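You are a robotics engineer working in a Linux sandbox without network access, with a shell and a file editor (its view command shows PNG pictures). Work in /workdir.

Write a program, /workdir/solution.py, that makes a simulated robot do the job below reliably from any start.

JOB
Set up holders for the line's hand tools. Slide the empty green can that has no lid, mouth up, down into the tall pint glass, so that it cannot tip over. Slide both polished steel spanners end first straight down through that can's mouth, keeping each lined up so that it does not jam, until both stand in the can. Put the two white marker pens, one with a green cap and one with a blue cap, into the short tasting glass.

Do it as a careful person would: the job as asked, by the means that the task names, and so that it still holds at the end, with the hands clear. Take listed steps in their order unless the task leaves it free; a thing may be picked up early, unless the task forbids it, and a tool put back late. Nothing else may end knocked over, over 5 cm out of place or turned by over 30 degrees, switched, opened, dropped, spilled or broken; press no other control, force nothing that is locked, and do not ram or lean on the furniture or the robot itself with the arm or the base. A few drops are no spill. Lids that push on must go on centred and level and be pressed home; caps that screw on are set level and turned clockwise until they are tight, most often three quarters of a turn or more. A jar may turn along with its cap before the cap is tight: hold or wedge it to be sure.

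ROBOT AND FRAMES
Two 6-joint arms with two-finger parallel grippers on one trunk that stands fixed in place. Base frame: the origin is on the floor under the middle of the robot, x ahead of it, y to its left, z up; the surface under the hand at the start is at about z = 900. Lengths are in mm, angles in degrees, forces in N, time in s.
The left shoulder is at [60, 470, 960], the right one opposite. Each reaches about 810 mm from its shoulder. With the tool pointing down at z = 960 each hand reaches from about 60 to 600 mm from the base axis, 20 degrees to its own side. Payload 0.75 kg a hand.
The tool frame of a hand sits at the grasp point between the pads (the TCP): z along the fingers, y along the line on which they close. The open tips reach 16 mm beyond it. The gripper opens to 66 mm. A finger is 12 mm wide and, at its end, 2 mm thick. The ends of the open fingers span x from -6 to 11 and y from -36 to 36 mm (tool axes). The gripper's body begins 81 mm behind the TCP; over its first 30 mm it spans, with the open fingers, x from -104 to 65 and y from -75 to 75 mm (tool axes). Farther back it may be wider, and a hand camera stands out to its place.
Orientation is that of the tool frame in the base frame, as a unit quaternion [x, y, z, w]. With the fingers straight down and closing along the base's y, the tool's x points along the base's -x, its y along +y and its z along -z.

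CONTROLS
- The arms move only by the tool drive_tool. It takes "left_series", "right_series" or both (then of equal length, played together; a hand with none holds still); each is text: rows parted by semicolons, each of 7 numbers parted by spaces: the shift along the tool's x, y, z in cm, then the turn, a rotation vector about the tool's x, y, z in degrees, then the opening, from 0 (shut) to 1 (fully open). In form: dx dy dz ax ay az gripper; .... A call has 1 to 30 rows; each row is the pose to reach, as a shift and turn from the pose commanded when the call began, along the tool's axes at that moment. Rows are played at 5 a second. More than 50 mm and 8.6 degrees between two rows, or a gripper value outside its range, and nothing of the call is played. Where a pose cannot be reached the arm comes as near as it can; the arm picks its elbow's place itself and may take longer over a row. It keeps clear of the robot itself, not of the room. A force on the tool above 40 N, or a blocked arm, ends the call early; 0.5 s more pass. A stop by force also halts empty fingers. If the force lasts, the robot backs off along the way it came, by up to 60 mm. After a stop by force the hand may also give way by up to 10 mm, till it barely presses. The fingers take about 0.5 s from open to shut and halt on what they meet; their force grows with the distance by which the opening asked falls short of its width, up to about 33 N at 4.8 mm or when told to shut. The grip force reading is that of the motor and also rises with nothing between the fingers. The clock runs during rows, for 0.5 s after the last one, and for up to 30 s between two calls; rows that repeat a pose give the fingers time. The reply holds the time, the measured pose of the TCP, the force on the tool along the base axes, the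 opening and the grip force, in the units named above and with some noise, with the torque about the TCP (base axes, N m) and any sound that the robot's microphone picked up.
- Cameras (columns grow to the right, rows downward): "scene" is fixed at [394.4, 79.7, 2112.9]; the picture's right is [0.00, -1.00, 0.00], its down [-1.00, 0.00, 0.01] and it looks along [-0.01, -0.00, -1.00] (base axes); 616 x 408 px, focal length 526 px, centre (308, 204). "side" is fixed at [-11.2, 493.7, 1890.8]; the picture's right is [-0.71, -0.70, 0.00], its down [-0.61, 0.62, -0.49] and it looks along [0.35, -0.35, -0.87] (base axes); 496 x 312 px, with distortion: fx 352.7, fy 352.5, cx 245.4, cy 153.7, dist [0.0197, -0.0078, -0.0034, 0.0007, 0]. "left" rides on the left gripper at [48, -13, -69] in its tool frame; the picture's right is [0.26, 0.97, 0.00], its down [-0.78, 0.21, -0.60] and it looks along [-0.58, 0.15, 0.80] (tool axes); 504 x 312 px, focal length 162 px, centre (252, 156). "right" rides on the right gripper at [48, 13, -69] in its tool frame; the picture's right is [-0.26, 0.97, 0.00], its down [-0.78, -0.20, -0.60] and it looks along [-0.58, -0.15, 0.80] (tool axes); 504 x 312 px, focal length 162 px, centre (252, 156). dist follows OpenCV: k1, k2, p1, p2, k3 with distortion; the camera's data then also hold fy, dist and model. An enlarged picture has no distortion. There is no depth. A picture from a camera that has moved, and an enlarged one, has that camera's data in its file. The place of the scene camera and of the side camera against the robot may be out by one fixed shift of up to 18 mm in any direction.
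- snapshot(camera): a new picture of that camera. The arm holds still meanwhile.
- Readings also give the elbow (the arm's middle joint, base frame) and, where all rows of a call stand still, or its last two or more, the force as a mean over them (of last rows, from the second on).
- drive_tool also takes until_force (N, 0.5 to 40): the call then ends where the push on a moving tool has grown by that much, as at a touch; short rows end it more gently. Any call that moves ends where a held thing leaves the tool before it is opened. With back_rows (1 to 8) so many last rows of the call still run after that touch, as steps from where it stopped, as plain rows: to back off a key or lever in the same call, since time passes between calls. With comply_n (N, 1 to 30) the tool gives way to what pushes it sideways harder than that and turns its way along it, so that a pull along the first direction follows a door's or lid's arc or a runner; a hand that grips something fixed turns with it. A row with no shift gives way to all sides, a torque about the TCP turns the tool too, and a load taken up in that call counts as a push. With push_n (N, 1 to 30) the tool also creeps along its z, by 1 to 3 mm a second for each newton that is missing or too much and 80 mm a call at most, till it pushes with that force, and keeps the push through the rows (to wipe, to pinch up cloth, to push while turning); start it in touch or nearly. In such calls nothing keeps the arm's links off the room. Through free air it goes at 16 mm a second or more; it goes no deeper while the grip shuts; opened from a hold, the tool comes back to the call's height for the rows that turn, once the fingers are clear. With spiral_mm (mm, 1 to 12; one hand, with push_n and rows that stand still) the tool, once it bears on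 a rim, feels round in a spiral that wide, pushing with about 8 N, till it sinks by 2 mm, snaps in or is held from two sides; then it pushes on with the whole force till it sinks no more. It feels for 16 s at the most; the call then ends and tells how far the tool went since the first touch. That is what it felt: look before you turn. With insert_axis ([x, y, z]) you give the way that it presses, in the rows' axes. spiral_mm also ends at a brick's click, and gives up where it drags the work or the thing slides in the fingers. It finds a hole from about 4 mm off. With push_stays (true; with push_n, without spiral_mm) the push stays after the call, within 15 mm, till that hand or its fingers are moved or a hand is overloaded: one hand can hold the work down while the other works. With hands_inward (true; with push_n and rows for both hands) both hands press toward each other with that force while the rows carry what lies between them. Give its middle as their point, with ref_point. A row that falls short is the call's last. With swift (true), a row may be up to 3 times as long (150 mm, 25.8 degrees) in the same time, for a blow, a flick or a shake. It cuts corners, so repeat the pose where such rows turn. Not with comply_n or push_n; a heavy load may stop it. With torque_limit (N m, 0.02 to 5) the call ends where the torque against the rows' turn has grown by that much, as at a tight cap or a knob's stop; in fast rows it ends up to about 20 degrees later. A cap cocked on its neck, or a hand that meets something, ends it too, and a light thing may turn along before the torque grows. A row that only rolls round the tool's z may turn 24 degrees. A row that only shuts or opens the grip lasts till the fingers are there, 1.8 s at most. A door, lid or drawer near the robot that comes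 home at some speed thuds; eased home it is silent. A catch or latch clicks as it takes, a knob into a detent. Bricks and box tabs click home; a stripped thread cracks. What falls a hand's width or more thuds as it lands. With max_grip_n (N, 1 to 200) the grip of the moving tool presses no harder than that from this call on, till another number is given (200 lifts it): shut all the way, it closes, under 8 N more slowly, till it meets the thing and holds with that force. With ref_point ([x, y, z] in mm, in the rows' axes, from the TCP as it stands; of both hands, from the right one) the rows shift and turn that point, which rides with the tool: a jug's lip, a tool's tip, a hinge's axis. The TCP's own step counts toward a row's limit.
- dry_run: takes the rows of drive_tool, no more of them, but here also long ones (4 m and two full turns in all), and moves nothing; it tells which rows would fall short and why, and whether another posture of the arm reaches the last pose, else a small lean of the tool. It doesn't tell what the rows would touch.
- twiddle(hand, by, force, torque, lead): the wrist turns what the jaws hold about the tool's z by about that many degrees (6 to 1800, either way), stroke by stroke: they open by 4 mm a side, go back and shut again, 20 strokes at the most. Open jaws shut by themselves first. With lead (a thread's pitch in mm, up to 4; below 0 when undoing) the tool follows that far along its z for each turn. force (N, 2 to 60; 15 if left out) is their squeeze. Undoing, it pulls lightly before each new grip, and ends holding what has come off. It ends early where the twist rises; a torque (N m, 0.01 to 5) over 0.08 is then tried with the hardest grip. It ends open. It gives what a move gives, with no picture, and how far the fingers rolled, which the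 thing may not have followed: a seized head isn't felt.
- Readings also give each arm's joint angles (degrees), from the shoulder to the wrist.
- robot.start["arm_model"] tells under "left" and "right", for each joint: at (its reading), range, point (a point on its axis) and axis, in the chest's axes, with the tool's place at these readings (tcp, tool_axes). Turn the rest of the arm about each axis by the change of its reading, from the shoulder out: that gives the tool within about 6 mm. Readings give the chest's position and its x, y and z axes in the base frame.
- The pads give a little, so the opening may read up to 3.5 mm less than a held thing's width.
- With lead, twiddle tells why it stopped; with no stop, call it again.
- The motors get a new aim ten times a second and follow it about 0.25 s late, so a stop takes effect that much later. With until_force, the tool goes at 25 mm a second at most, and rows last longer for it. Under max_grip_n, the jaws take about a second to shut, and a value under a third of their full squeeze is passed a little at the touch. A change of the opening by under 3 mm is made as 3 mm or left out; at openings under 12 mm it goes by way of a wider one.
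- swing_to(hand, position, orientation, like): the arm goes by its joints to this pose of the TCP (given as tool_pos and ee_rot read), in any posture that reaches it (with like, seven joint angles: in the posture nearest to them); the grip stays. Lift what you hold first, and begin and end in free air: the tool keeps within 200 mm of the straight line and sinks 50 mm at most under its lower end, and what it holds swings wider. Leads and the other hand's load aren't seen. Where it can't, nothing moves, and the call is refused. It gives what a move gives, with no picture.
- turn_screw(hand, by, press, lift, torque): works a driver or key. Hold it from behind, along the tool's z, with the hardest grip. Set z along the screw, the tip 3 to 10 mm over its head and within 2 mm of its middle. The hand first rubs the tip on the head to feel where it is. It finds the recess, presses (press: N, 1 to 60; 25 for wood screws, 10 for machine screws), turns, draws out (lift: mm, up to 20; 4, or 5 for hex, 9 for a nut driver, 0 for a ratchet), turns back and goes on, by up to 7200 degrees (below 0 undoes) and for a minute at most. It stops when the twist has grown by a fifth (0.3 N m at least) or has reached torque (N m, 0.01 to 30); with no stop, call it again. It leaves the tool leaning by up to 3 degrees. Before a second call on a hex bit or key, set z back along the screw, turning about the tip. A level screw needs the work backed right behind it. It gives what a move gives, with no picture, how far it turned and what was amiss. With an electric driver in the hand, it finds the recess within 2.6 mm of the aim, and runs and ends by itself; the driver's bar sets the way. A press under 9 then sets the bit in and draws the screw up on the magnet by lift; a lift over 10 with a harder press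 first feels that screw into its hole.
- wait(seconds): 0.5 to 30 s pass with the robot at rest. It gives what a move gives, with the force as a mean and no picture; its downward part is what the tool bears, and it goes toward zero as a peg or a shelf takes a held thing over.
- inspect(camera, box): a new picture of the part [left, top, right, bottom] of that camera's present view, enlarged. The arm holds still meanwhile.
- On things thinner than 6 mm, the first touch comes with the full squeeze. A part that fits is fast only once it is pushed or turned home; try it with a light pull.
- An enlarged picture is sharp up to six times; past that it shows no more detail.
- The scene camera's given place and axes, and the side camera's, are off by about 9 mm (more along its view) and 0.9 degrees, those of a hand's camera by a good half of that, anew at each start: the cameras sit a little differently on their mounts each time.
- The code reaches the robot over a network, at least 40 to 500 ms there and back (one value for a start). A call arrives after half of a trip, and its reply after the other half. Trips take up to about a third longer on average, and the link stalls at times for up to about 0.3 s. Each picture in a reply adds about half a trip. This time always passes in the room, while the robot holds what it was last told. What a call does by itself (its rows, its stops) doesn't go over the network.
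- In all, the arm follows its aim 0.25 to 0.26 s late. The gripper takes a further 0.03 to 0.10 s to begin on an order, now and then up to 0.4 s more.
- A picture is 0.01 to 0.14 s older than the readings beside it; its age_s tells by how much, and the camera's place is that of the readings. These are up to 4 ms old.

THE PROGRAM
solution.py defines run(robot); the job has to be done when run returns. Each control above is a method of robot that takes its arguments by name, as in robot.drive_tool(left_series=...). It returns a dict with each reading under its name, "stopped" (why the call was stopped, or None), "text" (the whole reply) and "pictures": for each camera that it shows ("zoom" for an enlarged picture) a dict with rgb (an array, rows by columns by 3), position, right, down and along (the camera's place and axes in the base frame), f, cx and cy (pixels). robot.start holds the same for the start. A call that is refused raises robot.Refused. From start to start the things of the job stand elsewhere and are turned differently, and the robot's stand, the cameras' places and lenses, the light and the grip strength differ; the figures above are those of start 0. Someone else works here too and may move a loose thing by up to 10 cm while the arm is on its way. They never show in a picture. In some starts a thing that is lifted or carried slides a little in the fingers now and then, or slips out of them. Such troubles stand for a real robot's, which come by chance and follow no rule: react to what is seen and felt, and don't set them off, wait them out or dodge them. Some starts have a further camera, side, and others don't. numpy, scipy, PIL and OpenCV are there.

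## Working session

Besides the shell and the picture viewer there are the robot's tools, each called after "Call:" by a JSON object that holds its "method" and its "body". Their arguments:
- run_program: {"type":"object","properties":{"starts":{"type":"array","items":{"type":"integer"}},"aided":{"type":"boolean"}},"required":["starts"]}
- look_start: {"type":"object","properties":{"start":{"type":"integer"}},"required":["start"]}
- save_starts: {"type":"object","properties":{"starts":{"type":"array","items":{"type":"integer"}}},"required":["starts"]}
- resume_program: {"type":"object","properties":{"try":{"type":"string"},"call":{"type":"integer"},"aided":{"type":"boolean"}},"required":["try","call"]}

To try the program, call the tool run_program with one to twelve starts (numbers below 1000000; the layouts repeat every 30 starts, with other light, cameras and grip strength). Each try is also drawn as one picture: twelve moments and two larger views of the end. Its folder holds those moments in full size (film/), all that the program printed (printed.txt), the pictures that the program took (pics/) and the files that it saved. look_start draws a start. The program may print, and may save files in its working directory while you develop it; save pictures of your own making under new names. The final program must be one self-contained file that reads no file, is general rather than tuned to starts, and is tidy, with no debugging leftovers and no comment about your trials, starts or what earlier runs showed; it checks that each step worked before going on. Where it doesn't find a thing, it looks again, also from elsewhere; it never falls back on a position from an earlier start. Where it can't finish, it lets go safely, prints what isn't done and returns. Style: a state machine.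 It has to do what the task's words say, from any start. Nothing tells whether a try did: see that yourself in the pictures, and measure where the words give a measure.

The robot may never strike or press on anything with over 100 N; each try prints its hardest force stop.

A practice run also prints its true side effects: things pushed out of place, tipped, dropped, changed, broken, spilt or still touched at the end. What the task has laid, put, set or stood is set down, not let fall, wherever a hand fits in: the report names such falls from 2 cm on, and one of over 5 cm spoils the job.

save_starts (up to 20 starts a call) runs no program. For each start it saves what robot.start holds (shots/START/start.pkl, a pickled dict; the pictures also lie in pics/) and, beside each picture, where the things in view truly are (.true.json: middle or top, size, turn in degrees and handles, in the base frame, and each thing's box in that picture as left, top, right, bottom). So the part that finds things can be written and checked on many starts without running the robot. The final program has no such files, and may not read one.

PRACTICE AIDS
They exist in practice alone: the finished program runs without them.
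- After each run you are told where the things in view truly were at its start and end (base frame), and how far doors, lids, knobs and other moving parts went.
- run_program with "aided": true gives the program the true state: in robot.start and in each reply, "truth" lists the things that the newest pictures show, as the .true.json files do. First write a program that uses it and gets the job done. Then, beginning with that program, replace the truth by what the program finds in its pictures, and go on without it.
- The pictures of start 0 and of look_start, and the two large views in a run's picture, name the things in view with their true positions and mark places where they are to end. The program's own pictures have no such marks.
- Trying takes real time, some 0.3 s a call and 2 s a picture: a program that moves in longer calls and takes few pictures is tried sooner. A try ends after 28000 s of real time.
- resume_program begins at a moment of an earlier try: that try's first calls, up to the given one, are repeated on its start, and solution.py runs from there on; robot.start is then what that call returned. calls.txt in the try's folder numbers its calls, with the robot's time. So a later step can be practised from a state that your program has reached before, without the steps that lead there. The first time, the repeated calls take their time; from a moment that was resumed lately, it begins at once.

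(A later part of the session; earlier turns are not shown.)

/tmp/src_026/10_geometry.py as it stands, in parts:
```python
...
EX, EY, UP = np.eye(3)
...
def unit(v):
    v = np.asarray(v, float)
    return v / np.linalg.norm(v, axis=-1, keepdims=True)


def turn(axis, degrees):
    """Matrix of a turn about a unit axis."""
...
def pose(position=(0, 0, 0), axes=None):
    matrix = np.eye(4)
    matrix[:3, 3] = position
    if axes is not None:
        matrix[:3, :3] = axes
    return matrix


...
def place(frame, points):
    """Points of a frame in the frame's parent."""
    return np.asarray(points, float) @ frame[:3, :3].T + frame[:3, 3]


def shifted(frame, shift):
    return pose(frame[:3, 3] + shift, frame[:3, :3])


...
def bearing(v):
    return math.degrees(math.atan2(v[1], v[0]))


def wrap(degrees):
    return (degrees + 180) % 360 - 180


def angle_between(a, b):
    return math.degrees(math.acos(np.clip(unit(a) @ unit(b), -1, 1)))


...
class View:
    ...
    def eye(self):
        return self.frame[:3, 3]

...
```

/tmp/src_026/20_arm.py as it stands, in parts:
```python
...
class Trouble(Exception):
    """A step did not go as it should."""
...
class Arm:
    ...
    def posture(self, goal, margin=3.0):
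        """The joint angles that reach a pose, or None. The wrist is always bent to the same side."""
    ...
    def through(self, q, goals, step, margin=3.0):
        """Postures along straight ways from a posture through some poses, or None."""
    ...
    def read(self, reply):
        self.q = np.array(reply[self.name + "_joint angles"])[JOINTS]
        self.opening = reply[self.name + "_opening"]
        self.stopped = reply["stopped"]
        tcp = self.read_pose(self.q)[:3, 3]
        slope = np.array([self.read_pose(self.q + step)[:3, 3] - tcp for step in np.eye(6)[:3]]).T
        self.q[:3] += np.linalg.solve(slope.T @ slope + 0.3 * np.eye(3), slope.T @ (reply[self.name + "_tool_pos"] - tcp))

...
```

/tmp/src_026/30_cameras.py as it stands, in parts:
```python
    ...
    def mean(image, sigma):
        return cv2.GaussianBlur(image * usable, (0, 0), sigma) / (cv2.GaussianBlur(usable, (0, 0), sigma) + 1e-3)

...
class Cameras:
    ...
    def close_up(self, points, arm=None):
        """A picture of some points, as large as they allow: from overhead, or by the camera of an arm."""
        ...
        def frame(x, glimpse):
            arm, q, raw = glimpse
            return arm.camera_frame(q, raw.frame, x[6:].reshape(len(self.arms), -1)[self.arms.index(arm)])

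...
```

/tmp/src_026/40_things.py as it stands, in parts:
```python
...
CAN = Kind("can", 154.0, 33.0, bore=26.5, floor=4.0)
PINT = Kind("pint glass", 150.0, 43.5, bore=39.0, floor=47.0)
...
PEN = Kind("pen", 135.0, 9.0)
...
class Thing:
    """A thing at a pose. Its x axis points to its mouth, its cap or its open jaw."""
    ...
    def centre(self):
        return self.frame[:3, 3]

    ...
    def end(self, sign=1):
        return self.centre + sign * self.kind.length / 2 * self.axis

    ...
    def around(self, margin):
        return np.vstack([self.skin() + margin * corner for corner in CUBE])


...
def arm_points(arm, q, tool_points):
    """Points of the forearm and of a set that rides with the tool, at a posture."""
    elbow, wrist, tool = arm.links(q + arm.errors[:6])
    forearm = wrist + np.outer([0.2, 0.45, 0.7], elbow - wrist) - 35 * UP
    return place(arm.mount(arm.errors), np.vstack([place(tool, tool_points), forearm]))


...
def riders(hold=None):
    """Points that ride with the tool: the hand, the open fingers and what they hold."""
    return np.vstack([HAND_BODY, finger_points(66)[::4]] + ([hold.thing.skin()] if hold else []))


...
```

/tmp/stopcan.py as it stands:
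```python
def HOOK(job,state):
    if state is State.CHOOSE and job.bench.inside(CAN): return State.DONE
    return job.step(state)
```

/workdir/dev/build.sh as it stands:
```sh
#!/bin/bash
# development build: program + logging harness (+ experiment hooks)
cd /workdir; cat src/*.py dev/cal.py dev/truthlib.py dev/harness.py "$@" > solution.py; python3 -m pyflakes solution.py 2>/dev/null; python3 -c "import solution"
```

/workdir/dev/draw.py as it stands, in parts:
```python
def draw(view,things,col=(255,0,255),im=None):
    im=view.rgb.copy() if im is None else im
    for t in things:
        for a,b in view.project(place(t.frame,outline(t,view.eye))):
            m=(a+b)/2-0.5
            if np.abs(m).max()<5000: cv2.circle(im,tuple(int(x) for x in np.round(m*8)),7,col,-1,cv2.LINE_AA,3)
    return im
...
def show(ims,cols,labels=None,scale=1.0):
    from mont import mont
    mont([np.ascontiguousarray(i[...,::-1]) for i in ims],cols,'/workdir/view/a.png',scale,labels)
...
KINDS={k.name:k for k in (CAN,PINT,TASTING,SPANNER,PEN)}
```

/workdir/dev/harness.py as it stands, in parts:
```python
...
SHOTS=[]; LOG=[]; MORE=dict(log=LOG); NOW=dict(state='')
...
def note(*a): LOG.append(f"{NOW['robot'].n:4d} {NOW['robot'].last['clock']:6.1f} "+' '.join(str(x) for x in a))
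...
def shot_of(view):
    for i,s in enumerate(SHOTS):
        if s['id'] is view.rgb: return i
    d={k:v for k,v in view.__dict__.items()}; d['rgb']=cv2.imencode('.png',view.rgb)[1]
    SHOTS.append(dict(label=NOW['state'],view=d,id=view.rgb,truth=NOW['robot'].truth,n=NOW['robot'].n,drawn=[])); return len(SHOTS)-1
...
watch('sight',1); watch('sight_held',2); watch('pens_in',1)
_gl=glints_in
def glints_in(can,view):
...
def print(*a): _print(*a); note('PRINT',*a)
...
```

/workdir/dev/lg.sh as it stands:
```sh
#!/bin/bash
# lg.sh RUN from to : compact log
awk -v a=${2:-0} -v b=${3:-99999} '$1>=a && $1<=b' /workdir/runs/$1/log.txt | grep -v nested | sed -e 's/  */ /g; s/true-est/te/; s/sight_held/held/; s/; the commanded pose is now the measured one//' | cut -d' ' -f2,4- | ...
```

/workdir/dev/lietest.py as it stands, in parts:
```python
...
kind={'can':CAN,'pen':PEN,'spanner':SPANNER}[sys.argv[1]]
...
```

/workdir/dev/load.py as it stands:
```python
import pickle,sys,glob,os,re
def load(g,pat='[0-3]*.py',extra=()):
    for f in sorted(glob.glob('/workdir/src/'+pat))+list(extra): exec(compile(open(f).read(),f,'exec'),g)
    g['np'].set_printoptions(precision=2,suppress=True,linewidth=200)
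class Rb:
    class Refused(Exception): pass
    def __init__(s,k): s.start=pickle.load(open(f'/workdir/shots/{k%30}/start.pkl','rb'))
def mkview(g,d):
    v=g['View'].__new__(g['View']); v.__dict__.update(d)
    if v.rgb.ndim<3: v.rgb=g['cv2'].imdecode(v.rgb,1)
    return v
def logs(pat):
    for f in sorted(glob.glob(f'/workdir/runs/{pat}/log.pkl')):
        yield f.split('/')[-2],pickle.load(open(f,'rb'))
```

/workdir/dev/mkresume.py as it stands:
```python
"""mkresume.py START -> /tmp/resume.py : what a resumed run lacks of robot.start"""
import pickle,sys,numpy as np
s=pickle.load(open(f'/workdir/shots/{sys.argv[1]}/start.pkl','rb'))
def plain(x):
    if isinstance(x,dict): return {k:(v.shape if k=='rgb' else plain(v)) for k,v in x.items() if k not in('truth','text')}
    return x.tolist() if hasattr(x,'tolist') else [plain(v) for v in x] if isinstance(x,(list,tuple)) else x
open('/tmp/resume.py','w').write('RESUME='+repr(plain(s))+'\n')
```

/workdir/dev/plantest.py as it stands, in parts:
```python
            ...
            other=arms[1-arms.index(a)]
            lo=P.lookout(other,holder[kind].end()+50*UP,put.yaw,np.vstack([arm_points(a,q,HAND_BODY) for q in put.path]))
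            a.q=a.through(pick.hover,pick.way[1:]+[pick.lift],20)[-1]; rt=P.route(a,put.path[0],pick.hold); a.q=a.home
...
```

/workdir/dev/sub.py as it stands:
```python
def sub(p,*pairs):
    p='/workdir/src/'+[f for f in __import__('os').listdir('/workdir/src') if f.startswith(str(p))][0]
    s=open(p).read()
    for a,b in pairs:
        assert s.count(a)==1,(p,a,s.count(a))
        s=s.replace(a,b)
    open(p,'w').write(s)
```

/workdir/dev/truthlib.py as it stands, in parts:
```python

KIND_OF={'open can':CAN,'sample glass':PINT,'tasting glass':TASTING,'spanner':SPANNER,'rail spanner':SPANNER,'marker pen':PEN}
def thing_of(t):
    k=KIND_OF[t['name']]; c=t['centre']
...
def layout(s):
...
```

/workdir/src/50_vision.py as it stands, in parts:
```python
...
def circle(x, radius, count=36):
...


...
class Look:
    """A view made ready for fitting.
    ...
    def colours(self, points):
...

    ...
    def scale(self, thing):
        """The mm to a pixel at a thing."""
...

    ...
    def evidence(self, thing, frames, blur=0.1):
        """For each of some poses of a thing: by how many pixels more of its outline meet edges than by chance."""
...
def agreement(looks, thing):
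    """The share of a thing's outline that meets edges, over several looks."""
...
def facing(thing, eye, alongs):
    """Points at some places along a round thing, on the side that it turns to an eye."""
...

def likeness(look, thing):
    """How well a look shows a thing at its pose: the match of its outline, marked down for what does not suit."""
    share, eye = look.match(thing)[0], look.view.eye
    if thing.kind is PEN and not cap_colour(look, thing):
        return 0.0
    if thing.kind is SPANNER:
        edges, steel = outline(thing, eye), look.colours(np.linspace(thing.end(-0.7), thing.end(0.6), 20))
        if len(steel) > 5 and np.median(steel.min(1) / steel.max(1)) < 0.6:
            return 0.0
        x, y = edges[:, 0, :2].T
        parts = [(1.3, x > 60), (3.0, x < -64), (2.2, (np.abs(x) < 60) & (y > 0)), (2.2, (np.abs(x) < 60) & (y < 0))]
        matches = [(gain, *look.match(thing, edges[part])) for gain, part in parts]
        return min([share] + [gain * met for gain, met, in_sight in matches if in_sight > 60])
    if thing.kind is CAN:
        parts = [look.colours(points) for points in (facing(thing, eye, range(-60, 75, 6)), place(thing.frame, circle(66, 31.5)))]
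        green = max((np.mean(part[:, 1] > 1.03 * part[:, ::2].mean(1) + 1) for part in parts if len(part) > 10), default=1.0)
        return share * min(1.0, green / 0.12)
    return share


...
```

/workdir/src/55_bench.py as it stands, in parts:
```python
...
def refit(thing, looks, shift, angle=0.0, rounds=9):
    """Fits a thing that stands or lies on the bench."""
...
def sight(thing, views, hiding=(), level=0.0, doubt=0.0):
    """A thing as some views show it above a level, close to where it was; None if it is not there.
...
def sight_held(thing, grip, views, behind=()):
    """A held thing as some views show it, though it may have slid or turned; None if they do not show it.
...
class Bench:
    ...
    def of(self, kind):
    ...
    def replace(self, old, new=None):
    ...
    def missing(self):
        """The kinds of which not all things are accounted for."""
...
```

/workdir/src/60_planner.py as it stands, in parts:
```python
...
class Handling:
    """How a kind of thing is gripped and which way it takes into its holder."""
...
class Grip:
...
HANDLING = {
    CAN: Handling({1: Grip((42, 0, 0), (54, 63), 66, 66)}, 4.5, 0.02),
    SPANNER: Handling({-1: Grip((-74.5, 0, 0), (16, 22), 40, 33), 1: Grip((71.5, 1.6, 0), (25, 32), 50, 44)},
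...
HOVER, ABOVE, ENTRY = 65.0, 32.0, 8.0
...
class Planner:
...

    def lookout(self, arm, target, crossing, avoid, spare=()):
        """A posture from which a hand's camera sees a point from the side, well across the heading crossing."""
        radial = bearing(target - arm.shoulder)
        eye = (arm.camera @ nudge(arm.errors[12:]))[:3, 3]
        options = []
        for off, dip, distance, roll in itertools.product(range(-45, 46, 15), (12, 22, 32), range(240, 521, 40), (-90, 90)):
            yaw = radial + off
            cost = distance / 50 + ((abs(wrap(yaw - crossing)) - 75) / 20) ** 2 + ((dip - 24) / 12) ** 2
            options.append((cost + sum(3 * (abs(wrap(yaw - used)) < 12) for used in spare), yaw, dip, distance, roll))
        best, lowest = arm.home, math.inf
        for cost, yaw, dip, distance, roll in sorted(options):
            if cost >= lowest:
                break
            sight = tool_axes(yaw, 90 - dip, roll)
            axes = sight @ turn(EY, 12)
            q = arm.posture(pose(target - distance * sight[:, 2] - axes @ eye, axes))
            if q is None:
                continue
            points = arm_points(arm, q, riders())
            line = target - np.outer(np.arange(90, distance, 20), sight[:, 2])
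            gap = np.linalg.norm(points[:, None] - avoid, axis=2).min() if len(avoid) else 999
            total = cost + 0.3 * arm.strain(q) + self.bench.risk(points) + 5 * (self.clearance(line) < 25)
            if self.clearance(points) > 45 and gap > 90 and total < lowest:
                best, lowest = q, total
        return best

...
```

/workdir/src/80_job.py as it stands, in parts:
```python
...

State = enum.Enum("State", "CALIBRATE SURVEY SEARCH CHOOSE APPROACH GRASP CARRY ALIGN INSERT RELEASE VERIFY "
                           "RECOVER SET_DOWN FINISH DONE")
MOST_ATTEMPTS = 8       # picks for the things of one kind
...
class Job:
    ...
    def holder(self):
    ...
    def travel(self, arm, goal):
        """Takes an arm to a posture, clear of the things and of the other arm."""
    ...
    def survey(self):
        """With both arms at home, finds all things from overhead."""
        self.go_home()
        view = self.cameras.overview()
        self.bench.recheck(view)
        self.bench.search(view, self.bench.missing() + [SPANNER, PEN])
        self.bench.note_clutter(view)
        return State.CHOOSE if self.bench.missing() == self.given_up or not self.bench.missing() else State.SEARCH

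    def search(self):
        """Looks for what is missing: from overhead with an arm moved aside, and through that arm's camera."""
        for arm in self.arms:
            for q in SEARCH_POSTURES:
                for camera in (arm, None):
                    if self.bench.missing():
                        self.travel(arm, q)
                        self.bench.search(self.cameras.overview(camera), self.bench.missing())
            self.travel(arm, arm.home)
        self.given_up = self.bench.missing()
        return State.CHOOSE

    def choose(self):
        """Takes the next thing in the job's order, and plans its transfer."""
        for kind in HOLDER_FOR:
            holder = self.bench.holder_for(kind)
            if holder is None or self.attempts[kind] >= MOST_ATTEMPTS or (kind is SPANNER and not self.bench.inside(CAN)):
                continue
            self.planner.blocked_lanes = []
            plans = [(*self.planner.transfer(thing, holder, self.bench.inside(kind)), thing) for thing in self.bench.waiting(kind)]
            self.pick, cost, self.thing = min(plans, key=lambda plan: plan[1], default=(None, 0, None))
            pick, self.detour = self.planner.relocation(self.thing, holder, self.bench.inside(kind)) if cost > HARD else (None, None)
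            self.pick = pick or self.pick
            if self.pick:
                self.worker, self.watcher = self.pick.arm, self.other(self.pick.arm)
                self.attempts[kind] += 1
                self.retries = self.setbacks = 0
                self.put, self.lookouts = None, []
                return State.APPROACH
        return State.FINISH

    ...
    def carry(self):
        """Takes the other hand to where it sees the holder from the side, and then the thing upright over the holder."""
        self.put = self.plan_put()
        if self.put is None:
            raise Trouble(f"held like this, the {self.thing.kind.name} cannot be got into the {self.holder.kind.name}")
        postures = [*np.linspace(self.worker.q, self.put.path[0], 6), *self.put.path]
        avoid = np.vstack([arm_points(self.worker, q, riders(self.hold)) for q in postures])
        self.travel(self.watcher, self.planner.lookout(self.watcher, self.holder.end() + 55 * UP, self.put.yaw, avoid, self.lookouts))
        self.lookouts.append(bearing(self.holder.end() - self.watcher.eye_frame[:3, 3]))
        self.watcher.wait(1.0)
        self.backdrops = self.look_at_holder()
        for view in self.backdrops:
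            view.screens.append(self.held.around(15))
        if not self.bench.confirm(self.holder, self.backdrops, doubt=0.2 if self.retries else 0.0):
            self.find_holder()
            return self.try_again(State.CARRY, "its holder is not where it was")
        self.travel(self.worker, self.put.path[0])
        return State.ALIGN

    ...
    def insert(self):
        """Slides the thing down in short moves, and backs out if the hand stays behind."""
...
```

View /workdir/view/a.png

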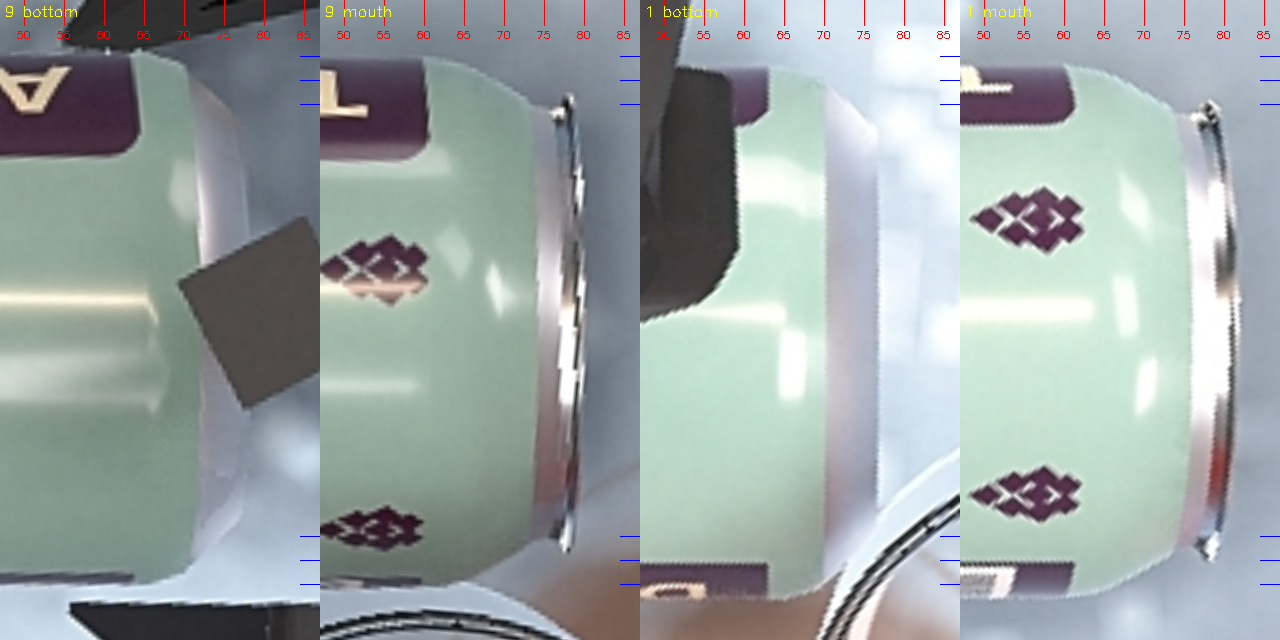

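```bash
cd /workdir && cat > dev/cantest.py <<'E'
import sys,time; sys.path.insert(0,'/workdir/dev')
from load import *
load(globals(),pat='[0-6]*.py',extra=['/workdir/dev/truthlib.py','/workdir/dev/draw.py'])
def lying(pats):
  for pat in pats:
    for n,d in logs(pat):
        seen=set()
        for i,s in enumerate(d['shots']):
            c=[Thing(CAN,f) for k,f in s['drawn'] if k=='can' and f[2,3]<940]
            if not c or s['label'] not in('SURVEY','APPROACH') or (s['label']=='SURVEY' and tuple(c[0].centre.round(-1)) in seen): continue
            seen.add(tuple(c[0].centre.round(-1)))
            v=mkview(globals(),s['view']); L=Look(v); o=[]
            for way in (0,180):
                t=refit(Thing(CAN,c[0].frame@pose(axes=turn(UP,way))),[L],(10,3),2,6); o.append(f'yaw {bearing(t.axis):.0f} like {likeness(L,t):.2f} ev {evidence([L],t):.0f}')
            print(n,i,s['label'],f'{L.scale(t):.2f}',o)
def others(pat):
    A=[];H=[]
    for n,d in logs(pat):
        G=[]; HH=[]
        for c in d['calls']:
            if not c['res'] or c['res'][0][0]!='can' or c['res'][0][1][2,3]<940: continue
            V=[mkview(globals(),d['shots'][i]['view']) for i in c['ids']]; t=Thing(CAN,c['thing'][1])
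            tr=np.array([u['centre'] for u in d['shots'][c['ids'][0]]['truth'] if u['name']=='open can'][0])
            if c['name']=='sight' and c['state']=='APPROACH':
                r=sight(t,V); A.append(likeness(Look(V[0]),r)); G.append(tr-r.centre)
            if c['name']=='sight_held':
                r=sight_held(t,c['arg'],V); H.append(agreement([Look(v) for v in V],r)); HH.append(tr-r.centre)
        print(n[4:],np.round(np.array(HH)-np.mean(G,0),1).tolist() if HH else '')
    print('stand',np.round(np.percentile(A,[0,50]),2),'held',np.round(np.percentile(H,[0,50]),2))
if sys.argv[1]=='l': lying(sys.argv[2:])
else: others(sys.argv[2])
E
python3 dev/cantest.py l 025_start11 026_start23 028_start11; python3 dev/cantest.py o '026_start[012]?' > /tmp/o1.txt &
cp src/50_vision.py /tmp/50_old.py; sleep 3; python3 - <<'E'
import sys; sys.path.insert(0,'/workdir/dev')
from sub import sub
sub('50',('''PROFILES = {CAN: [(-77, 26), (-69, 33), (59, 33), (77, 29.3)], PEN: [(-67.5, 8.5), (23, 9), (66, 8.7), (67.5, 7.5)]}
RINGS = {CAN: [(77, 29.3), (77, 26.7), (-69, 33)], PEN''','''PROFILES = {CAN: [(-77, 25.5), (-71.3, 31.3), (-66, 33), (59.5, 33), (66, 31), (72.7, 27)],
            PEN: [(-67.5, 8.5), (23, 9), (66, 8.7), (67.5, 7.5)]}
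RINGS = {CAN: [(76.7, 29.3), (77, 26.7), (-71.3, 31.3)], PEN'''),
('''(kind is CAN and eye[0] > x)''','''(kind is CAN and eye[0] > x > 0)'''))
E
echo; python3 dev/cantest.py l 025_start11 026_start23 028_start11;  python3 dev/cantest.py o '026_start[012]?' > /tmp/o2.txt; wait; cat /tmp/o1.txt /tmp/o2.txt
```

```text
025_start11 6 SURVEY 0.64 ['yaw 95 like 0.36 ev 163', 'yaw -84 like 0.34 ev 151']
026_start23 5 SURVEY 0.65 ['yaw -66 like 0.50 ev 260', 'yaw 114 like 0.47 ev 239']
028_start11 0 SURVEY 0.64 ['yaw 95 like 0.36 ev 162', 'yaw -84 like 0.34 ev 151']
028_start11 1 APPROACH 0.49 ['yaw 95 like 0.40 ev 166', 'yaw -85 like 0.39 ev 143']
028_start11 2 APPROACH 0.49 ['yaw 95 like 0.34 ev 106', 'yaw -85 like 0.42 ev 128']
028_start11 4 APPROACH 0.50 ['yaw 98 like 0.38 ev 154', 'yaw -81 like 0.39 ev 140']
028_start11 5 APPROACH 0.50 ['yaw 100 like 0.29 ev 84', 'yaw -81 like 0.46 ev 147']
028_start11 8 SURVEY 0.65 ['yaw 130 like 0.50 ev 253', 'yaw -50 like 0.48 ev 245']
028_start11 9 APPROACH 0.49 ['yaw 130 like 0.45 ev 174', 'yaw -50 like 0.50 ev 192']
028_start11 10 APPROACH 0.49 ['yaw 130 like 0.43 ev 126', 'yaw -50 like 0.52 ev 151']

025_start11 6 SURVEY 0.64 ['yaw 95 like 0.38 ev 156', 'yaw -85 like 0.38 ev 156']
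026_start23 5 SURVEY 0.65 ['yaw -66 like 0.55 ev 256', 'yaw 114 like 0.52 ev 240']
028_start11 0 SURVEY 0.64 ['yaw 95 like 0.38 ev 155', 'yaw -85 like 0.38 ev 155']
028_start11 1 APPROACH 0.49 ['yaw 95 like 0.46 ev 164', 'yaw -85 like 0.41 ev 139']
028_start11 2 APPROACH 0.49 ['yaw 95 like 0.45 ev 125', 'yaw -85 like 0.44 ev 130']
028_start11 4 APPROACH 0.50 ['yaw 99 like 0.49 ev 172', 'yaw -81 like 0.45 ev 156']
028_start11 5 APPROACH 0.50 ['yaw 100 like 0.43 ev 121', 'yaw -81 like 0.44 ev 130']
028_start11 8 SURVEY 0.65 ['yaw 130 like 0.54 ev 246', 'yaw -50 like 0.55 ev 253']
028_start11 9 APPROACH 0.49 ['yaw 130 like 0.46 ev 154', 'yaw -50 like 0.52 ev 193']
028_start11 10 APPROACH 0.49 ['yaw 130 like 0.48 ev 120', 'yaw -50 like 0.53 ev 150']
start18 [[-0.6, -0.0, -0.8], [-1.0, -0.5, 0.0], [-0.5, 0.1, -0.1]]
start19 [[0.2, -0.6, -0.4], [-0.1, -0.6, -0.2], [0.5, -0.9, -0.0]]
start20 [[-1.9, 0.3, -0.9], [-1.2, -0.3, -0.8], [-1.0, -0.1, -0.5]]
start22 [[-1.6, 0.6, -0.3], [-1.2, 0.3, -0.5]]
start23 
start24 [[1.2, -1.4, 0.8], [1.6, -1.6, -0.3]]
start26 [[0.1, 0.1, -1.3], [-0.6, 0.5, -1.5], [-0.5, 0.3, 0.1]]
start27 [[3.2, -1.5, -0.1], [3.7, -1.1, -0.8]]
start28 [[0.3, 0.2, -0.1], [-1.2, -0.1, 1.0], [2.2, 1.8, -2.4], [-2.3, -0.4, 1.3], [-1.5, -0.7, 0.2]]
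stand [0.45 0.52] held [0.39 0.45]
start18 [[-0.5, 0.1, -1.0], [-0.5, 0.0, -0.4], [-0.1, 0.7, -0.7]]
start19 [[0.4, -0.1, -0.5], [0.2, -0.2, -0.5], [0.7, -0.4, -0.3]]
start20 [[-1.4, 0.7, -1.3], [-0.7, 0.1, -1.2], [-0.6, 0.2, -0.7]]
start22 [[-1.1, 0.8, -0.6], [-0.8, 0.5, -1.0]]
start23 
start24 [[1.6, -1.0, 0.5], [2.0, -1.2, -0.7]]
start26 [[0.3, 0.6, -1.3], [1.6, 2.8, -2.9], [-0.3, 0.6, -0.1]]
start27 [[3.2, -1.2, -0.3], [3.7, -0.8, -1.1]]
start28 [[0.3, 0.4, -0.3], [-1.6, 0.1, 1.0], [-1.2, 0.4, -1.0], [-2.3, -0.3, 1.2], [0.9, 1.2, -1.1]]
stand [0.46 0.56] held [0.44 0.51]
```

```bash
cd /workdir && cat > dev/darktest.py <<'E'
import sys,time; sys.path.insert(0,'/workdir/dev')
from load import *
load(globals(),pat='[0-6]*.py',extra=['/workdir/dev/truthlib.py','/workdir/dev/draw.py'])
R=[]
for pat in sys.argv[1:]:
  for n,d in logs(pat):
    for i,s in enumerate(d['shots']):
        c=[Thing(CAN,f) for k,f in s['drawn'] if k=='can']
        if not c or (s['label']=='SURVEY' and i%3): continue
        can=c[0]; v=mkview(globals(),s['view']); cs=unit(v.eye-can.end())@can.axis
        if abs(cs)<0.25: continue
        L=Look(v); sign=np.sign(cs)
        disc=L.colours(place(can.frame,np.vstack([circle(77*sign,r,12) for r in (5,10,15,19)])))
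        body=L.colours(np.vstack([facing(can,v.eye,range(-60,60,8)),place(can.frame,circle(77*sign,28))]))
        if len(disc)<25 or len(body)<10: continue
        R.append((np.percentile(disc.mean(1),30)/np.percentile(body.mean(1),80),np.percentile(disc.mean(1),30),n,i,s['label'],round(cs,2)))
R.sort(); print(len(R),np.percentile([r[0] for r in R],[5,50,90]))
for r in R[-22:]: print(f'{r[0]:.2f} {r[1]:.0f}',*r[2:])
E
python3 dev/darktest.py '02[4-8]_*'
```

```text
866 [0.16 0.31 0.42]
0.48 79 025_start9 30 ALIGN 1.0
0.48 67 024_start21 24 SURVEY 0.97
0.49 77 024_start25 0 SURVEY 0.99
0.49 113 025_start17 39 ALIGN 0.99
0.49 100 026_start22 1 APPROACH 1.0
0.50 77 024_start10 2 APPROACH 0.95
0.50 82 025_start9 34 ALIGN 1.0
0.51 78 024_start11 54 ALIGN 1.0
0.51 101 026_start22 2 APPROACH 1.0
0.52 75 024_start21 2 APPROACH 0.97
0.52 79 024_start21 1 APPROACH 0.97
0.53 77 024_start8 0 SURVEY 1.0
0.53 79 024_start21 0 SURVEY 0.97
0.55 89 024_start8 1 APPROACH 1.0
0.57 87 024_start8 2 APPROACH 1.0
0.83 118 024_start8 3 ALIGN -0.27
0.98 162 028_start11 25 VERIFY 0.37
1.19 201 028_start11 27 SURVEY 0.96
1.23 204 028_start11 26 VERIFY 0.96
1.40 208 028_start11 15 ALIGN 0.96
1.43 216 028_start11 23 ALIGN 0.95
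1.54 210 028_start11 19 ALIGN 0.96
```

```bash
cd /workdir && python3 - <<'E'
import sys; sys.path.insert(0,'/workdir/dev')
from sub import sub
sub('50',('''def likeness(look, thing):''','''def end_shade(look, can, sign):
    """How light the mouth (1) or bottom (-1) of a can shows against its body; None if it is not in sight."""
    eye, x = look.view.eye, sign * CAN.length / 2
    disc = look.colours(place(can.frame, np.vstack([circle(x, radius, 12) for radius in (5, 10, 14, 18)])))
    body = look.colours(np.vstack([facing(can, eye, range(-60, 60, 8)), place(can.frame, circle(x, 28))]))
    if sign * unit(eye - can.end(sign)) @ can.axis < 0.3 or len(disc) < 25 or len(body) < 10:
        return None
    return np.percentile(disc.mean(1), 30) / np.percentile(body.mean(1), 80)


def likeness(look, thing):'''),
('''    if thing.kind is CAN:
        parts''','''    if thing.kind is CAN:
        if thing.upright and (end_shade(look, thing, 1) or 0) > 0.9:
            return 0.0
        parts'''))
sub('60',('''    def lookout(self, arm, target, crossing, avoid, spare=()):
        """A posture from which a hand's camera sees a point from the side, well across the heading crossing."""''',
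'''    def lookout(self, arm, target, headings, avoid, spare=()):
        """A posture from which a hand's camera sees a point from the side, near one of some headings."""'''),
('''((abs(wrap(yaw - crossing)) - 75) / 20) ** 2''','''min(wrap(yaw - wanted) ** 2 for wanted in headings) / 400'''))
sub('80',('''CALIBRATE SURVEY SEARCH CHOOSE APPROACH GRASP CARRY ALIGN INSERT RELEASE VERIFY "
                           "RECOVER''','''CALIBRATE SURVEY SEARCH PEER CHOOSE APPROACH GRASP CARRY ALIGN INSERT RELEASE "
                           "VERIFY RECOVER'''),
('''        self.travel(self.watcher, self.planner.lookout(self.watcher, self.holder.end() + 55 * UP, self.put.yaw, avoid, self.lookouts))
''','''        across = self.put.yaw + np.array([-75, 75])
        self.travel(self.watcher, self.planner.lookout(self.watcher, self.holder.end() + 55 * UP, across, avoid, self.lookouts))
'''),
('''return State.CHOOSE if self.bench.missing() == self.given_up''','''return State.PEER if self.bench.missing() == self.given_up'''),
('''        self.given_up = self.bench.missing()
        return State.CHOOSE
''','''        self.given_up = self.bench.missing()
        return State.PEER

    def peer(self):
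        """The two ends of a lying can look alike from overhead: a hand's camera tells the dark mouth from the bottom."""
        can = next((can for can in self.bench.of(CAN) if not can.upright), None)
        if can is None:
            return State.CHOOSE
        for arm, sign in sorted(itertools.product(self.arms, (1, -1)),
                                key=lambda way: angle_between(way[0].shoulder - can.centre, way[1] * can.axis)):
            other = self.other(arm)
            avoid = arm_points(other, other.q, riders())
            self.travel(arm, self.planner.lookout(arm, can.end(sign), [bearing(-sign * can.axis)], avoid))
            shade = end_shade(Look(self.cameras.close_up(can.around(15), arm)), can, sign)
            self.travel(arm, arm.home)
            if shade is not None:
                if (shade < 0.7) != (sign > 0):
                    self.bench.replace(can, Thing(CAN, can.frame @ pose(axes=turn(UP, 180))))
                break
        return State.CHOOSE
'''))
sub('60',('''CAN: Handling({1: Grip((42, 0, 0), (54, 63), 66, 66)}''','''CAN: Handling({1: Grip((42, 0, 0), (54, 64.5), 66, 66)}'''))
s=open('/workdir/dev/harness.py').read()
s=s.replace('''_gl=glints_in''','''_es=end_shade
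def end_shade(look,can,sign):
    r=_es(look,can,sign)
    if NOW['state']=='PEER': i=shot_of(look.view); SHOTS[i]['drawn']=[('can',can.frame)]; note('   end_shade',i,sign,r)
    return r
_gl=glints_in''')
open('/workdir/dev/harness.py','w').write(s)
E
sed -i 's/put.yaw,np.vstack/[put.yaw-75,put.yaw+75],np.vstack/' dev/plantest.py; python3 dev/mkresume.py 23 && dev/build.sh /tmp/resume.py /tmp/stopcan.py
```

```text
(no output)
```

Call:
{"method": "resume_program", "body": {"try": "026_start23", "call": 95, "aided": true}}

```text
start 23: the program ran to its end; ended at 417 s after 124 calls; force stops 0; side effects: none; picture: runs/029_start23/film.png
truly, at the start (base frame, mm): open can middle [479.0, -15.0, 977.0], turned -43.0 degrees; sample glass middle [611.0, 223.0, 975.0], turned 120.0 degrees; spanner middle [393.0, 283.0, 904.0], turned -77.0 degrees; rail spanner middle [280.0, 314.0, 904.0], turned -72.0 degrees; marker pen middle [390.0, -129.0, 909.0], turned -99.0 degrees; tasting glass middle [533.0, -144.0, 946.0], turned 170.0 degrees; marker pen middle [310.0, 30.0, 909.0], turned 1.0 degrees; can tab middle [535.0, -569.0, 1054.0], turned to -0.0 degrees (shut 0.0, open 85.0); pilsner can middle [524.0, -570.0, 978.0], turned -85.0 degrees; can tab middle [608.0, -602.0, 1099.0], turned to -0.0 degrees (shut 0.0, open 85.0); red stop button middle [600.0, -467.0, 967.0], slid to -0.0 (shut 0.0, open 5.0); green start button middle [600.0, -393.0, 967.0], slid to -0.0 (shut 0.0, open 5.0); dark ale can middle [524.0, -690.0, 978.0], turned -50.0 degrees; dark ale can middle [612.0, -611.0, 1023.0], turned 28.0 degrees; can tab middle [601.0, -678.0, 1099.0], turned to -0.0 degrees (shut 0.0, open 85.0); dark ale can middle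 [612.0, -678.0, 1023.0], turned -3.0 degrees
truly, at the end (base frame, mm): open can middle [611.0, 221.0, 1023.0], turned -39.0 degrees; sample glass middle [612.0, 223.0, 975.0], turned 120.0 degrees; spanner middle [393.0, 283.0, 904.0], turned -77.0 degrees; rail spanner middle [280.0, 314.0, 904.0], turned -72.0 degrees; marker pen middle [390.0, -129.0, 909.0], turned -99.0 degrees; tasting glass middle [533.0, -144.0, 946.0], turned 170.0 degrees; marker pen middle [310.0, 30.0, 909.0], turned 1.0 degrees; can tab middle [535.0, -569.0, 1054.0], turned to -0.0 degrees (shut 0.0, open 85.0); pilsner can middle [524.0, -570.0, 978.0], turned -85.0 degrees; can tab middle [608.0, -602.0, 1099.0], turned to -0.0 degrees (shut 0.0, open 85.0); red stop button middle [600.0, -467.0, 967.0], slid to -0.0 (shut 0.0, open 5.0); green start button middle [600.0, -393.0, 967.0], slid to -0.0 (shut 0.0, open 5.0); dark ale can middle [524.0, -690.0, 978.0], turned -50.0 degrees; dark ale can middle [612.0, -611.0, 1023.0], turned 28.0 degrees; can tab middle [601.0, -678.0, 1099.0], turned to -0.0 degrees (shut 0.0, open 85.0); dark ale can middle [612.0, -678.0, 1023.0], turned -3.0 degrees
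truly, parts that move: can tab turns from 0 (shut) to 85 (open) degrees: -0 at the start, -0 to -0 on the way, -0 at the end; can tab turns from 0 (shut) to 85 (open) degrees: -0 at the start, -0 to -0 on the way, -0 at the end; red stop button slides from 0 (shut) to 5 (open) mm: -0 at the start, -0 to -0 on the way, -0 at the end; green start button slides from 0 (shut) to 5 (open) mm: -0 at the start, -0 to -0 on the way, -0 at the end; can tab turns from 0 (shut) to 85 (open) degrees: -0 at the start, -0 to -0 on the way, -0 at the end; speed dial turns from -60 (shut) to 60 (open) degrees: 0 at the start, 0 to 0 on the way, 0 at the end; emergency stop slides from 0 (shut) to 7 (open) mm: 0 at the start, 0 to 0 on the way, 0 at the end; can tab turns from 0 (shut) to 85 (open) degrees: -0 at the start, -0 to -0 on the way, -0 at the end
clock 415 real 295
```

```bash
cd /workdir && dev/lg.sh 029_start23 0 400 | cut -c1-200
```

```text
14 search 0 [('can', 0.55), ('pin', 0.71), ('tas', 0.74), ('pen', 0.55), ('pen', 0.44), ('spa', 0.6), ('spa', 0.49)] missing []
14 SURVEY 
18 end_shade 1 -1 0.7843570481661509
21 PEER 
21 CHOOSE can left top 1 pitch 138 cost 10.8 down 52 detour [460. 160. 933.]
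24 sight [2] can m[0.52] d[-0.1 -0. 0. ] a0 te [2.3 1.3 0. ] tilt 90
32 sight [3] can m[0.5] d[ 0.1 -0.1 0. ] a0 te [2.1 1.4 0. ] tilt 90
34 APPROACH miss [ 0.6 0.5 -0.4] op 65.3 F [-2.8, -0.2, 1.4]
36 GRASP miss [0.8 1.4 3.9] op 62.9 F [15.7, -12.0, -0.5]
43 SET_DOWN 
51 search 4 [('pin', 0.71), ('tas', 0.74), ('pen', 0.55), ('pen', 0.44), ('spa', 0.6), ('spa', 0.49), ('can', 0.65)] missing []
51 SURVEY 
54 end_shade 5 -1 0.7589626239511822
56 PEER 
56 CHOOSE can left top 1 pitch 106 cost 6.0 down 27
59 sight [6] can m[0.6] d[-0.2 0.1 0. ] a0 te [ 1.1 0.1 -1. ] tilt 90
66 sight [7] can m[0.59] d[0. 0. 0.] a0 te [ 1.1 0.1 -1. ] tilt 90
70 APPROACH miss [-1.2 -0.3 -2.3] op 66.0 F [-5.9, 3.7, 1.2]
72 GRASP miss [0. 0.7 0.2] op 62.9 F [4.9, -3.1, -2.7]
77 sight [8, 9] pin m[0.59, 0.65] d[ 1. -0.9 0.2] a0 te [ 1.5 1.3 -0.2] tilt 0
80 CARRY yaw -12 lane [0. 0. 0.] drop 4 cost 3.6 wrist 36 look 64
84 held [10, 11, 12, 13] can m[0.66, 0.54, 0.72, 0.42] d[ 1.8 -0.2 0.6] a1 te [ 1. 0.7 -0.9] tilt 1
84 sight [11, 12] pin m[0.61, 0.63] d[0. 0. 0.] a0 te [ 1.5 1.3 -0.2] tilt 0
84 off [array([-0., -3., -3.]), array([ -0., -3., -27.])] cost 3.1 drop 4
89 held [14, 15, 16, 17] can m[0.66, 0.53, 0.71, 0.44] d[ 1.7 -0. 1.2] a1 te [ 0.6 0.5 -1.5] tilt 0
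89 sight [15, 16] pin m[0.62, 0.63] d[0. 0. 0.] a0 te [ 1.5 1.3 -0.2] tilt 0
89 off [array([ 0., -1., -1.]), array([ 0., -1., -25.])] cost 3.1 drop 4
96 held [18, 19, 20, 21] can m[0.5, 0.53, 0.68, 0.44] d[ 1.5 -0.5 0.5] a0 te [ 1.1 0.4 -0.6] tilt 0
96 sight [19, 20] pin m[0.64, 0.6] d[0. 0. 0.] a0 te [ 1.5 1.3 -0.2] tilt 0
96 off [array([ 1., 0., 24.]), array([ 1., 0., -0.])] cost 3.1 drop 4
96 ALIGN yaw -12 lane [0. 0. 0.] drop 4 cost 3.1 wrist 39 look 64
108 INSERT lags [0, 0, 0, -2, -1, -1, -2, -1, 0, -1, -1, -2] op 62.9 miss [ 0.3 0.5 -2.1]
111 RELEASE 
116 sight [22, 23] can m[0.37, 0.45] d[-2. -3.3 -3.7] a0 te [ 2.4 3.6 -1.5] tilt 2
116 VERIFY 
124 search 24 [('tas', 0.74), ('pen', 0.55), ('pen', 0.44), ('spa', 0.6), ('spa', 0.49), ('pin', 0.4), ('can', 0.45)] missing []
124 SURVEY 
124 PEER 
124 CHOOSE can left top 1 pitch 106 cost 6.0 down 27
```

```bash
cd /workdir && python3 dev/mkresume.py 11 && dev/build.sh /tmp/resume.py /tmp/stopcan.py
```

```text
(no output)
```

Call:
{"method": "resume_program", "body": {"try": "025_start11", "call": 59, "aided": true}}

```text
start 11: the program ran to its end; ended at 365 s after 154 calls; force stops 0; side effects: none; picture: runs/030_start11/film.png
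truly, at the start (base frame, mm): open can middle [422.0, -10.0, 977.0], turned 38.0 degrees; sample glass middle [542.0, 105.0, 975.0], turned 169.0 degrees; spanner middle [441.0, 342.0, 904.0], turned -100.0 degrees; rail spanner middle [341.0, 324.0, 904.0], turned 122.0 degrees; marker pen middle [382.0, -230.0, 909.0], turned 49.0 degrees; tasting glass middle [566.0, -57.0, 946.0], turned -149.0 degrees; marker pen middle [372.0, -122.0, 909.0], turned -4.0 degrees; can tab middle [535.0, -619.0, 1054.0], turned to -0.0 degrees (shut 0.0, open 85.0); pilsner can middle [524.0, -620.0, 978.0], turned -85.0 degrees; green start button middle [600.0, -443.0, 967.0], slid to -0.0 (shut 0.0, open 5.0); red stop button middle [600.0, -517.0, 967.0], slid to -0.0 (shut 0.0, open 5.0); dark ale can middle [612.0, -661.0, 1023.0], turned 28.0 degrees; dark ale can middle [524.0, -740.0, 978.0], turned -50.0 degrees; emergency stop middle [665.0, -524.0, 985.0], slid to 0.0 (shut 0.0, open 7.0); speed dial middle [663.0, -446.0, 971.0], turned to 0.0 degrees (shut -60.0, open 60.0); dark ale can middle [612.0, -728.0, 1023.0], turned -3.0 degrees
truly, at the end (base frame, mm): open can middle [541.0, 104.0, 1024.0], turned -38.0 degrees; sample glass middle [542.0, 105.0, 975.0], turned 169.0 degrees; spanner middle [441.0, 342.0, 904.0], turned -100.0 degrees; rail spanner middle [341.0, 324.0, 904.0], turned 122.0 degrees; marker pen middle [382.0, -230.0, 909.0], turned 49.0 degrees; tasting glass middle [566.0, -57.0, 946.0], turned -148.0 degrees; marker pen middle [372.0, -122.0, 909.0], turned -5.0 degrees; can tab middle [535.0, -619.0, 1054.0], turned to -0.0 degrees (shut 0.0, open 85.0); pilsner can middle [524.0, -620.0, 978.0], turned -85.0 degrees; green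 start button middle [600.0, -443.0, 967.0], slid to -0.0 (shut 0.0, open 5.0); red stop button middle [600.0, -517.0, 967.0], slid to -0.0 (shut 0.0, open 5.0); dark ale can middle [612.0, -661.0, 1023.0], turned 28.0 degrees; dark ale can middle [524.0, -740.0, 978.0], turned -50.0 degrees; emergency stop middle [665.0, -524.0, 985.0], slid to 0.0 (shut 0.0, open 7.0); speed dial middle [663.0, -446.0, 971.0], turned to 0.0 degrees (shut -60.0, open 60.0); dark ale can middle [612.0, -728.0, 1023.0], turned -3.0 degrees
truly, parts that move: can tab turns from 0 (shut) to 85 (open) degrees: -0 at the start, -0 to -0 on the way, -0 at the end; green start button slides from 0 (shut) to 5 (open) mm: -0 at the start, -0 to -0 on the way, -0 at the end; red stop button slides from 0 (shut) to 5 (open) mm: -0 at the start, -0 to -0 on the way, -0 at the end; emergency stop slides from 0 (shut) to 7 (open) mm: 0 at the start, 0 to 0 on the way, 0 at the end; speed dial turns from -60 (shut) to 60 (open) degrees: 0 at the start, 0 to 0 on the way, 0 at the end
carry: the right arm was stopped: stopped in row 7 (right hand): the held thing left the tool; the commanded pose is now the measured one
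clock 363 real 332
```

```bash
cd /workdir && dev/lg.sh 030_start11 0 400 | grep -v -E "sight|off|held" | cut -c1-160
```

```text
17 search 0 [('can', 0.38), ('pin', 0.59), ('tas', 0.74), ('pen', 0.7), ('pen', 0.62), ('spa', 0.56), ('spa', 0.34)] missing []
17 SURVEY 
21 end_shade 1 1 0.7338842975206612
24 PEER 
24 CHOOSE can right top 1 pitch 98 cost 1.2 down 14
37 APPROACH miss [ 0.5 -0.7 0.6] op 66.0 F [2.1, 2.6, -2.3]
39 GRASP miss [0.9 0.2 2.7] op 61.1 F [1.7, 0.2, -5.3]
45 CARRY yaw 62 lane [0. 0. 0.] drop 2 cost 7.8 wrist 80 look -84
50 RECOVER 
63 search 6 [('tas', 0.74), ('pen', 0.71), ('pen', 0.62), ('spa', 0.56), ('spa', 0.34), ('pin', 0.64), ('can', 0.38)] missing []
63 SURVEY 
63 PEER 
63 CHOOSE can right top 1 pitch 82 cost 0.7 down 82 detour [460. -40. 977.]
73 APPROACH miss [-0.1 0.5 1.1] op 65.7 F [-5.2, -2.0, -0.7]
75 GRASP miss [ 1.7 -0.7 2.7] op 58.1 F [-4.1, -1.2, -7.0]
83 SET_DOWN 
94 search 9 [('tas', 0.75), ('pen', 0.71), ('pen', 0.62), ('spa', 0.56), ('spa', 0.34), ('pin', 0.64), ('can', 0.59)] missing []
94 SURVEY 
94 PEER 
94 CHOOSE can left top 1 pitch 82 cost 0.7 down 82
105 APPROACH miss [-1. 0.4 -0.2] op 66.0 F [8.0, -12.9, -2.1]
107 GRASP miss [-1.2 0.5 0.6] op 57.8 F [0.4, 0.4, -6.3]
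114 CARRY yaw -25 lane [0. 0. 0.] drop 0 cost 1.4 wrist 20 look 90
124 ALIGN yaw -25 lane [0. 0. 0.] drop 0 cost 1.5 wrist 18 look 90
136 INSERT lags [-3, -3, -2, -1, -3, -1, -2, -3, -4, -2, -3, -4] op 57.8 miss [ 0.7 0.6 -3.6]
139 RELEASE 
143 VERIFY 
154 search 24 [('tas', 0.74), ('pen', 0.71), ('pen', 0.62), ('spa', 0.56), ('spa', 0.34), ('pin', 0.55), ('can', 0.5)] missing []
154 SURVEY 
154 PEER 
154 CHOOSE can left top 1 pitch 82 cost 0.7 down 82
```

```bash
cd /workdir && cat > /tmp/v.py <<'E'
import sys; sys.path.insert(0,'/workdir/dev')
from load import *
load(globals(),pat='[0-6]*.py',extra=['/workdir/dev/truthlib.py','/workdir/dev/draw.py'])
ims=[];lab=[]
for pat in sys.argv[1:]:
  for n,d in logs(pat):
    for i,s in enumerate(d['shots']):
        if s['label']=='PEER':
            v=mkview(globals(),s['view']); ims.append(draw(v,[Thing(CAN,s['drawn'][0][1])])); lab.append(f'{n} {i}')
show(ims,3,lab,0.8)
E
python3 /tmp/v.py '029*' '030*'
```

```text
(no output)
```

View /workdir/view/a.png

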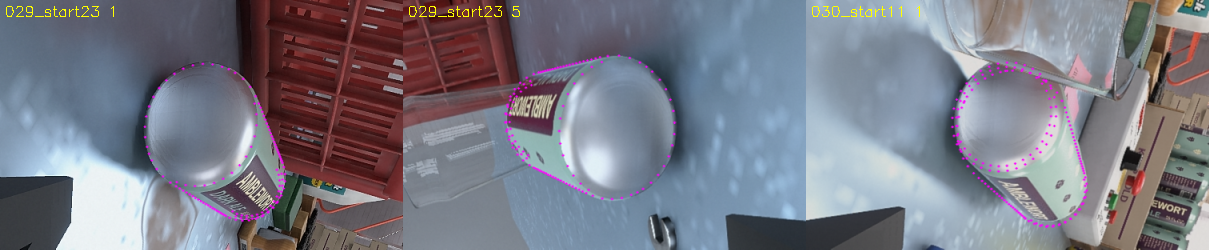

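```bash
cd /workdir && python3 - <<'E'
import sys; sys.path.insert(0,'/workdir/dev')
from sub import sub
sub('80',('(shade < 0.7)','(shade < 0.5)'),
('''        if arm.posture(down) is None or arm.posture(shifted(down, HOVER * UP)) is None:
            down = self.pick.way[-1]
        self.travel(arm, arm.posture(shifted(down, HOVER * UP)))
        self.way_out = [shifted(down, HOVER * UP)]
''','''        lift = (self.pick.lift - self.pick.way[-1])[:3, 3]
        for down in (down, self.pick.way[-1]):
            over = arm.posture(shifted(down, lift), margin=1.0)
            if over is not None and arm.through(over, [down], 20, margin=1.0):
                break
        else:
            raise Trouble(f"there is no way to put the {self.thing.kind.name} down")
        self.travel(arm, over)
        self.way_out = [shifted(down, lift)]
'''))
E
(timeout 570 python3 dev/lietest.py pen 0 2 > /tmp/l0.txt 2>&1 &  timeout 570 python3 dev/lietest.py spanner 1 2 > /tmp/l1.txt 2>&1; wait); cat /tmp/l0.txt /tmp/l1.txt | grep -E "NONE|hard|Error|line|detour"
```

```text
21 | [589. 177.] 257 detour l7 6s
Counter({'direct': 44, 'detour': 1})
```

```bash
cd /workdir && tail -2 /tmp/l0.txt; cat > /tmp/nest.py <<'E'
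import sys,time; sys.path.insert(0,'/workdir/dev')
from load import *
load(globals(),pat='[0-6]*.py',extra=['/workdir/dev/truthlib.py','/workdir/dev/draw.py'])
R=[]
for n,d in logs(sys.argv[1]):
    for c in d['calls']:
        if c['name']=='sight' and c['thing'][0] in('can','pint glass','tasting glass') and c['state'] in('SURVEY','VERIFY','CARRY'):
            if c['state']=='SURVEY' and c['ids'][0]%2: continue
            V=[mkview(globals(),d['shots'][i]['view']) for i in c['ids']]; t=Thing(KINDS[c['thing'][0]],(c['res'] or [c['thing']])[0][1])
            if t.kind is PINT and c['thing'][1][2,3]>1000 or c['ids'][0]==0: continue
            H=[Thing(KINDS[k],f) for k,f in c['hiding']]
            R.append((t.kind.name,max(likeness(Look(v,H,level=c['arg']),t) for v in V),n,c['ids'],c['state'],len(H),bool(c['res'])))
for k in ('can','pint glass','tasting glass'):
    S=sorted(r for r in R if r[0]==k); print(k,len(S),np.percentile([r[1] for r in S],[5,50]))
    for r in S[:4]: print('  ',f'{r[1]:.2f}',*r[2:])
E
python3 /tmp/nest.py '02[56]_*'
```

```text
28 1s
Counter({'direct': 45})Traceback (most recent call last):
  File "/tmp/nest.py", line 12, in <module>
    R.append((t.kind.name,max(likeness(Look(v,H,level=c['arg']),t) for v in V),n,c['ids'],c['state'],len(H),bool(c['res'])))
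                          ~~~^^^^^^^^^^^^^^^^^^^^^^^^^^^^^^^^^^^^^^^^^^^^^^^^^
  File "/tmp/nest.py", line 12, in <genexpr>
    R.append((t.kind.name,max(likeness(Look(v,H,level=c['arg']),t) for v in V),n,c['ids'],c['state'],len(H),bool(c['res'])))
                              ~~~~~~~~^^^^^^^^^^^^^^^^^^^^^^^^^^^^
  File "/workdir/src/50_vision.py", line 199, in likeness
    share, eye = look.match(thing)[0], look.view.eye
                 ~~~~~~~~~~^^^^^^^
  File "/workdir/src/50_vision.py", line 157, in match
    edges = self.outline(thing) if edges is None else edges
            ~~~~~~~~~~~~^^^^^^^
  File "/workdir/src/50_vision.py", line 116, in outline
    shown = points[:, 2] > self.level
            ^^^^^^^^^^^^^^^^^^^^^^^^^
TypeError: '>' not supported between instances of 'float' and 'NoneType'
```

```bash
cd /workdir && sed -i "s/level=c\['arg'\]/level=c['arg'] or 0/" /tmp/nest.py && python3 /tmp/nest.py '02[56]_*'
```

```text
can 102 [0.44 0.56]
   0.35 026_start0 [55, 56] VERIFY 2 True
   0.38 025_start9 [36, 37] VERIFY 1 True
   0.38 025_start11 [44] SURVEY 0 True
   0.41 026_start0 [76] SURVEY 2 True
pint glass 52 [0.55 0.62]
   0.49 026_start22 [3, 4] CARRY 0 True
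   0.52 026_start27 [3, 4] CARRY 0 True
   0.55 025_start9 [72] SURVEY 1 True
   0.55 026_start19 [3, 4] CARRY 0 True
tasting glass 97 [0.64 0.7 ]
   0.62 025_start11 [27, 28] VERIFY 1 True
   0.62 025_start11 [42, 43] VERIFY 2 True
   0.62 025_start11 [9, 10] CARRY 0 True
   0.63 026_start23 [8, 9] CARRY 0 True
```

```bash
cd /workdir && dev/build.sh && rm -rf /tmp/src_031 && cp -r src /tmp/src_031
```

```text
(no output)
```

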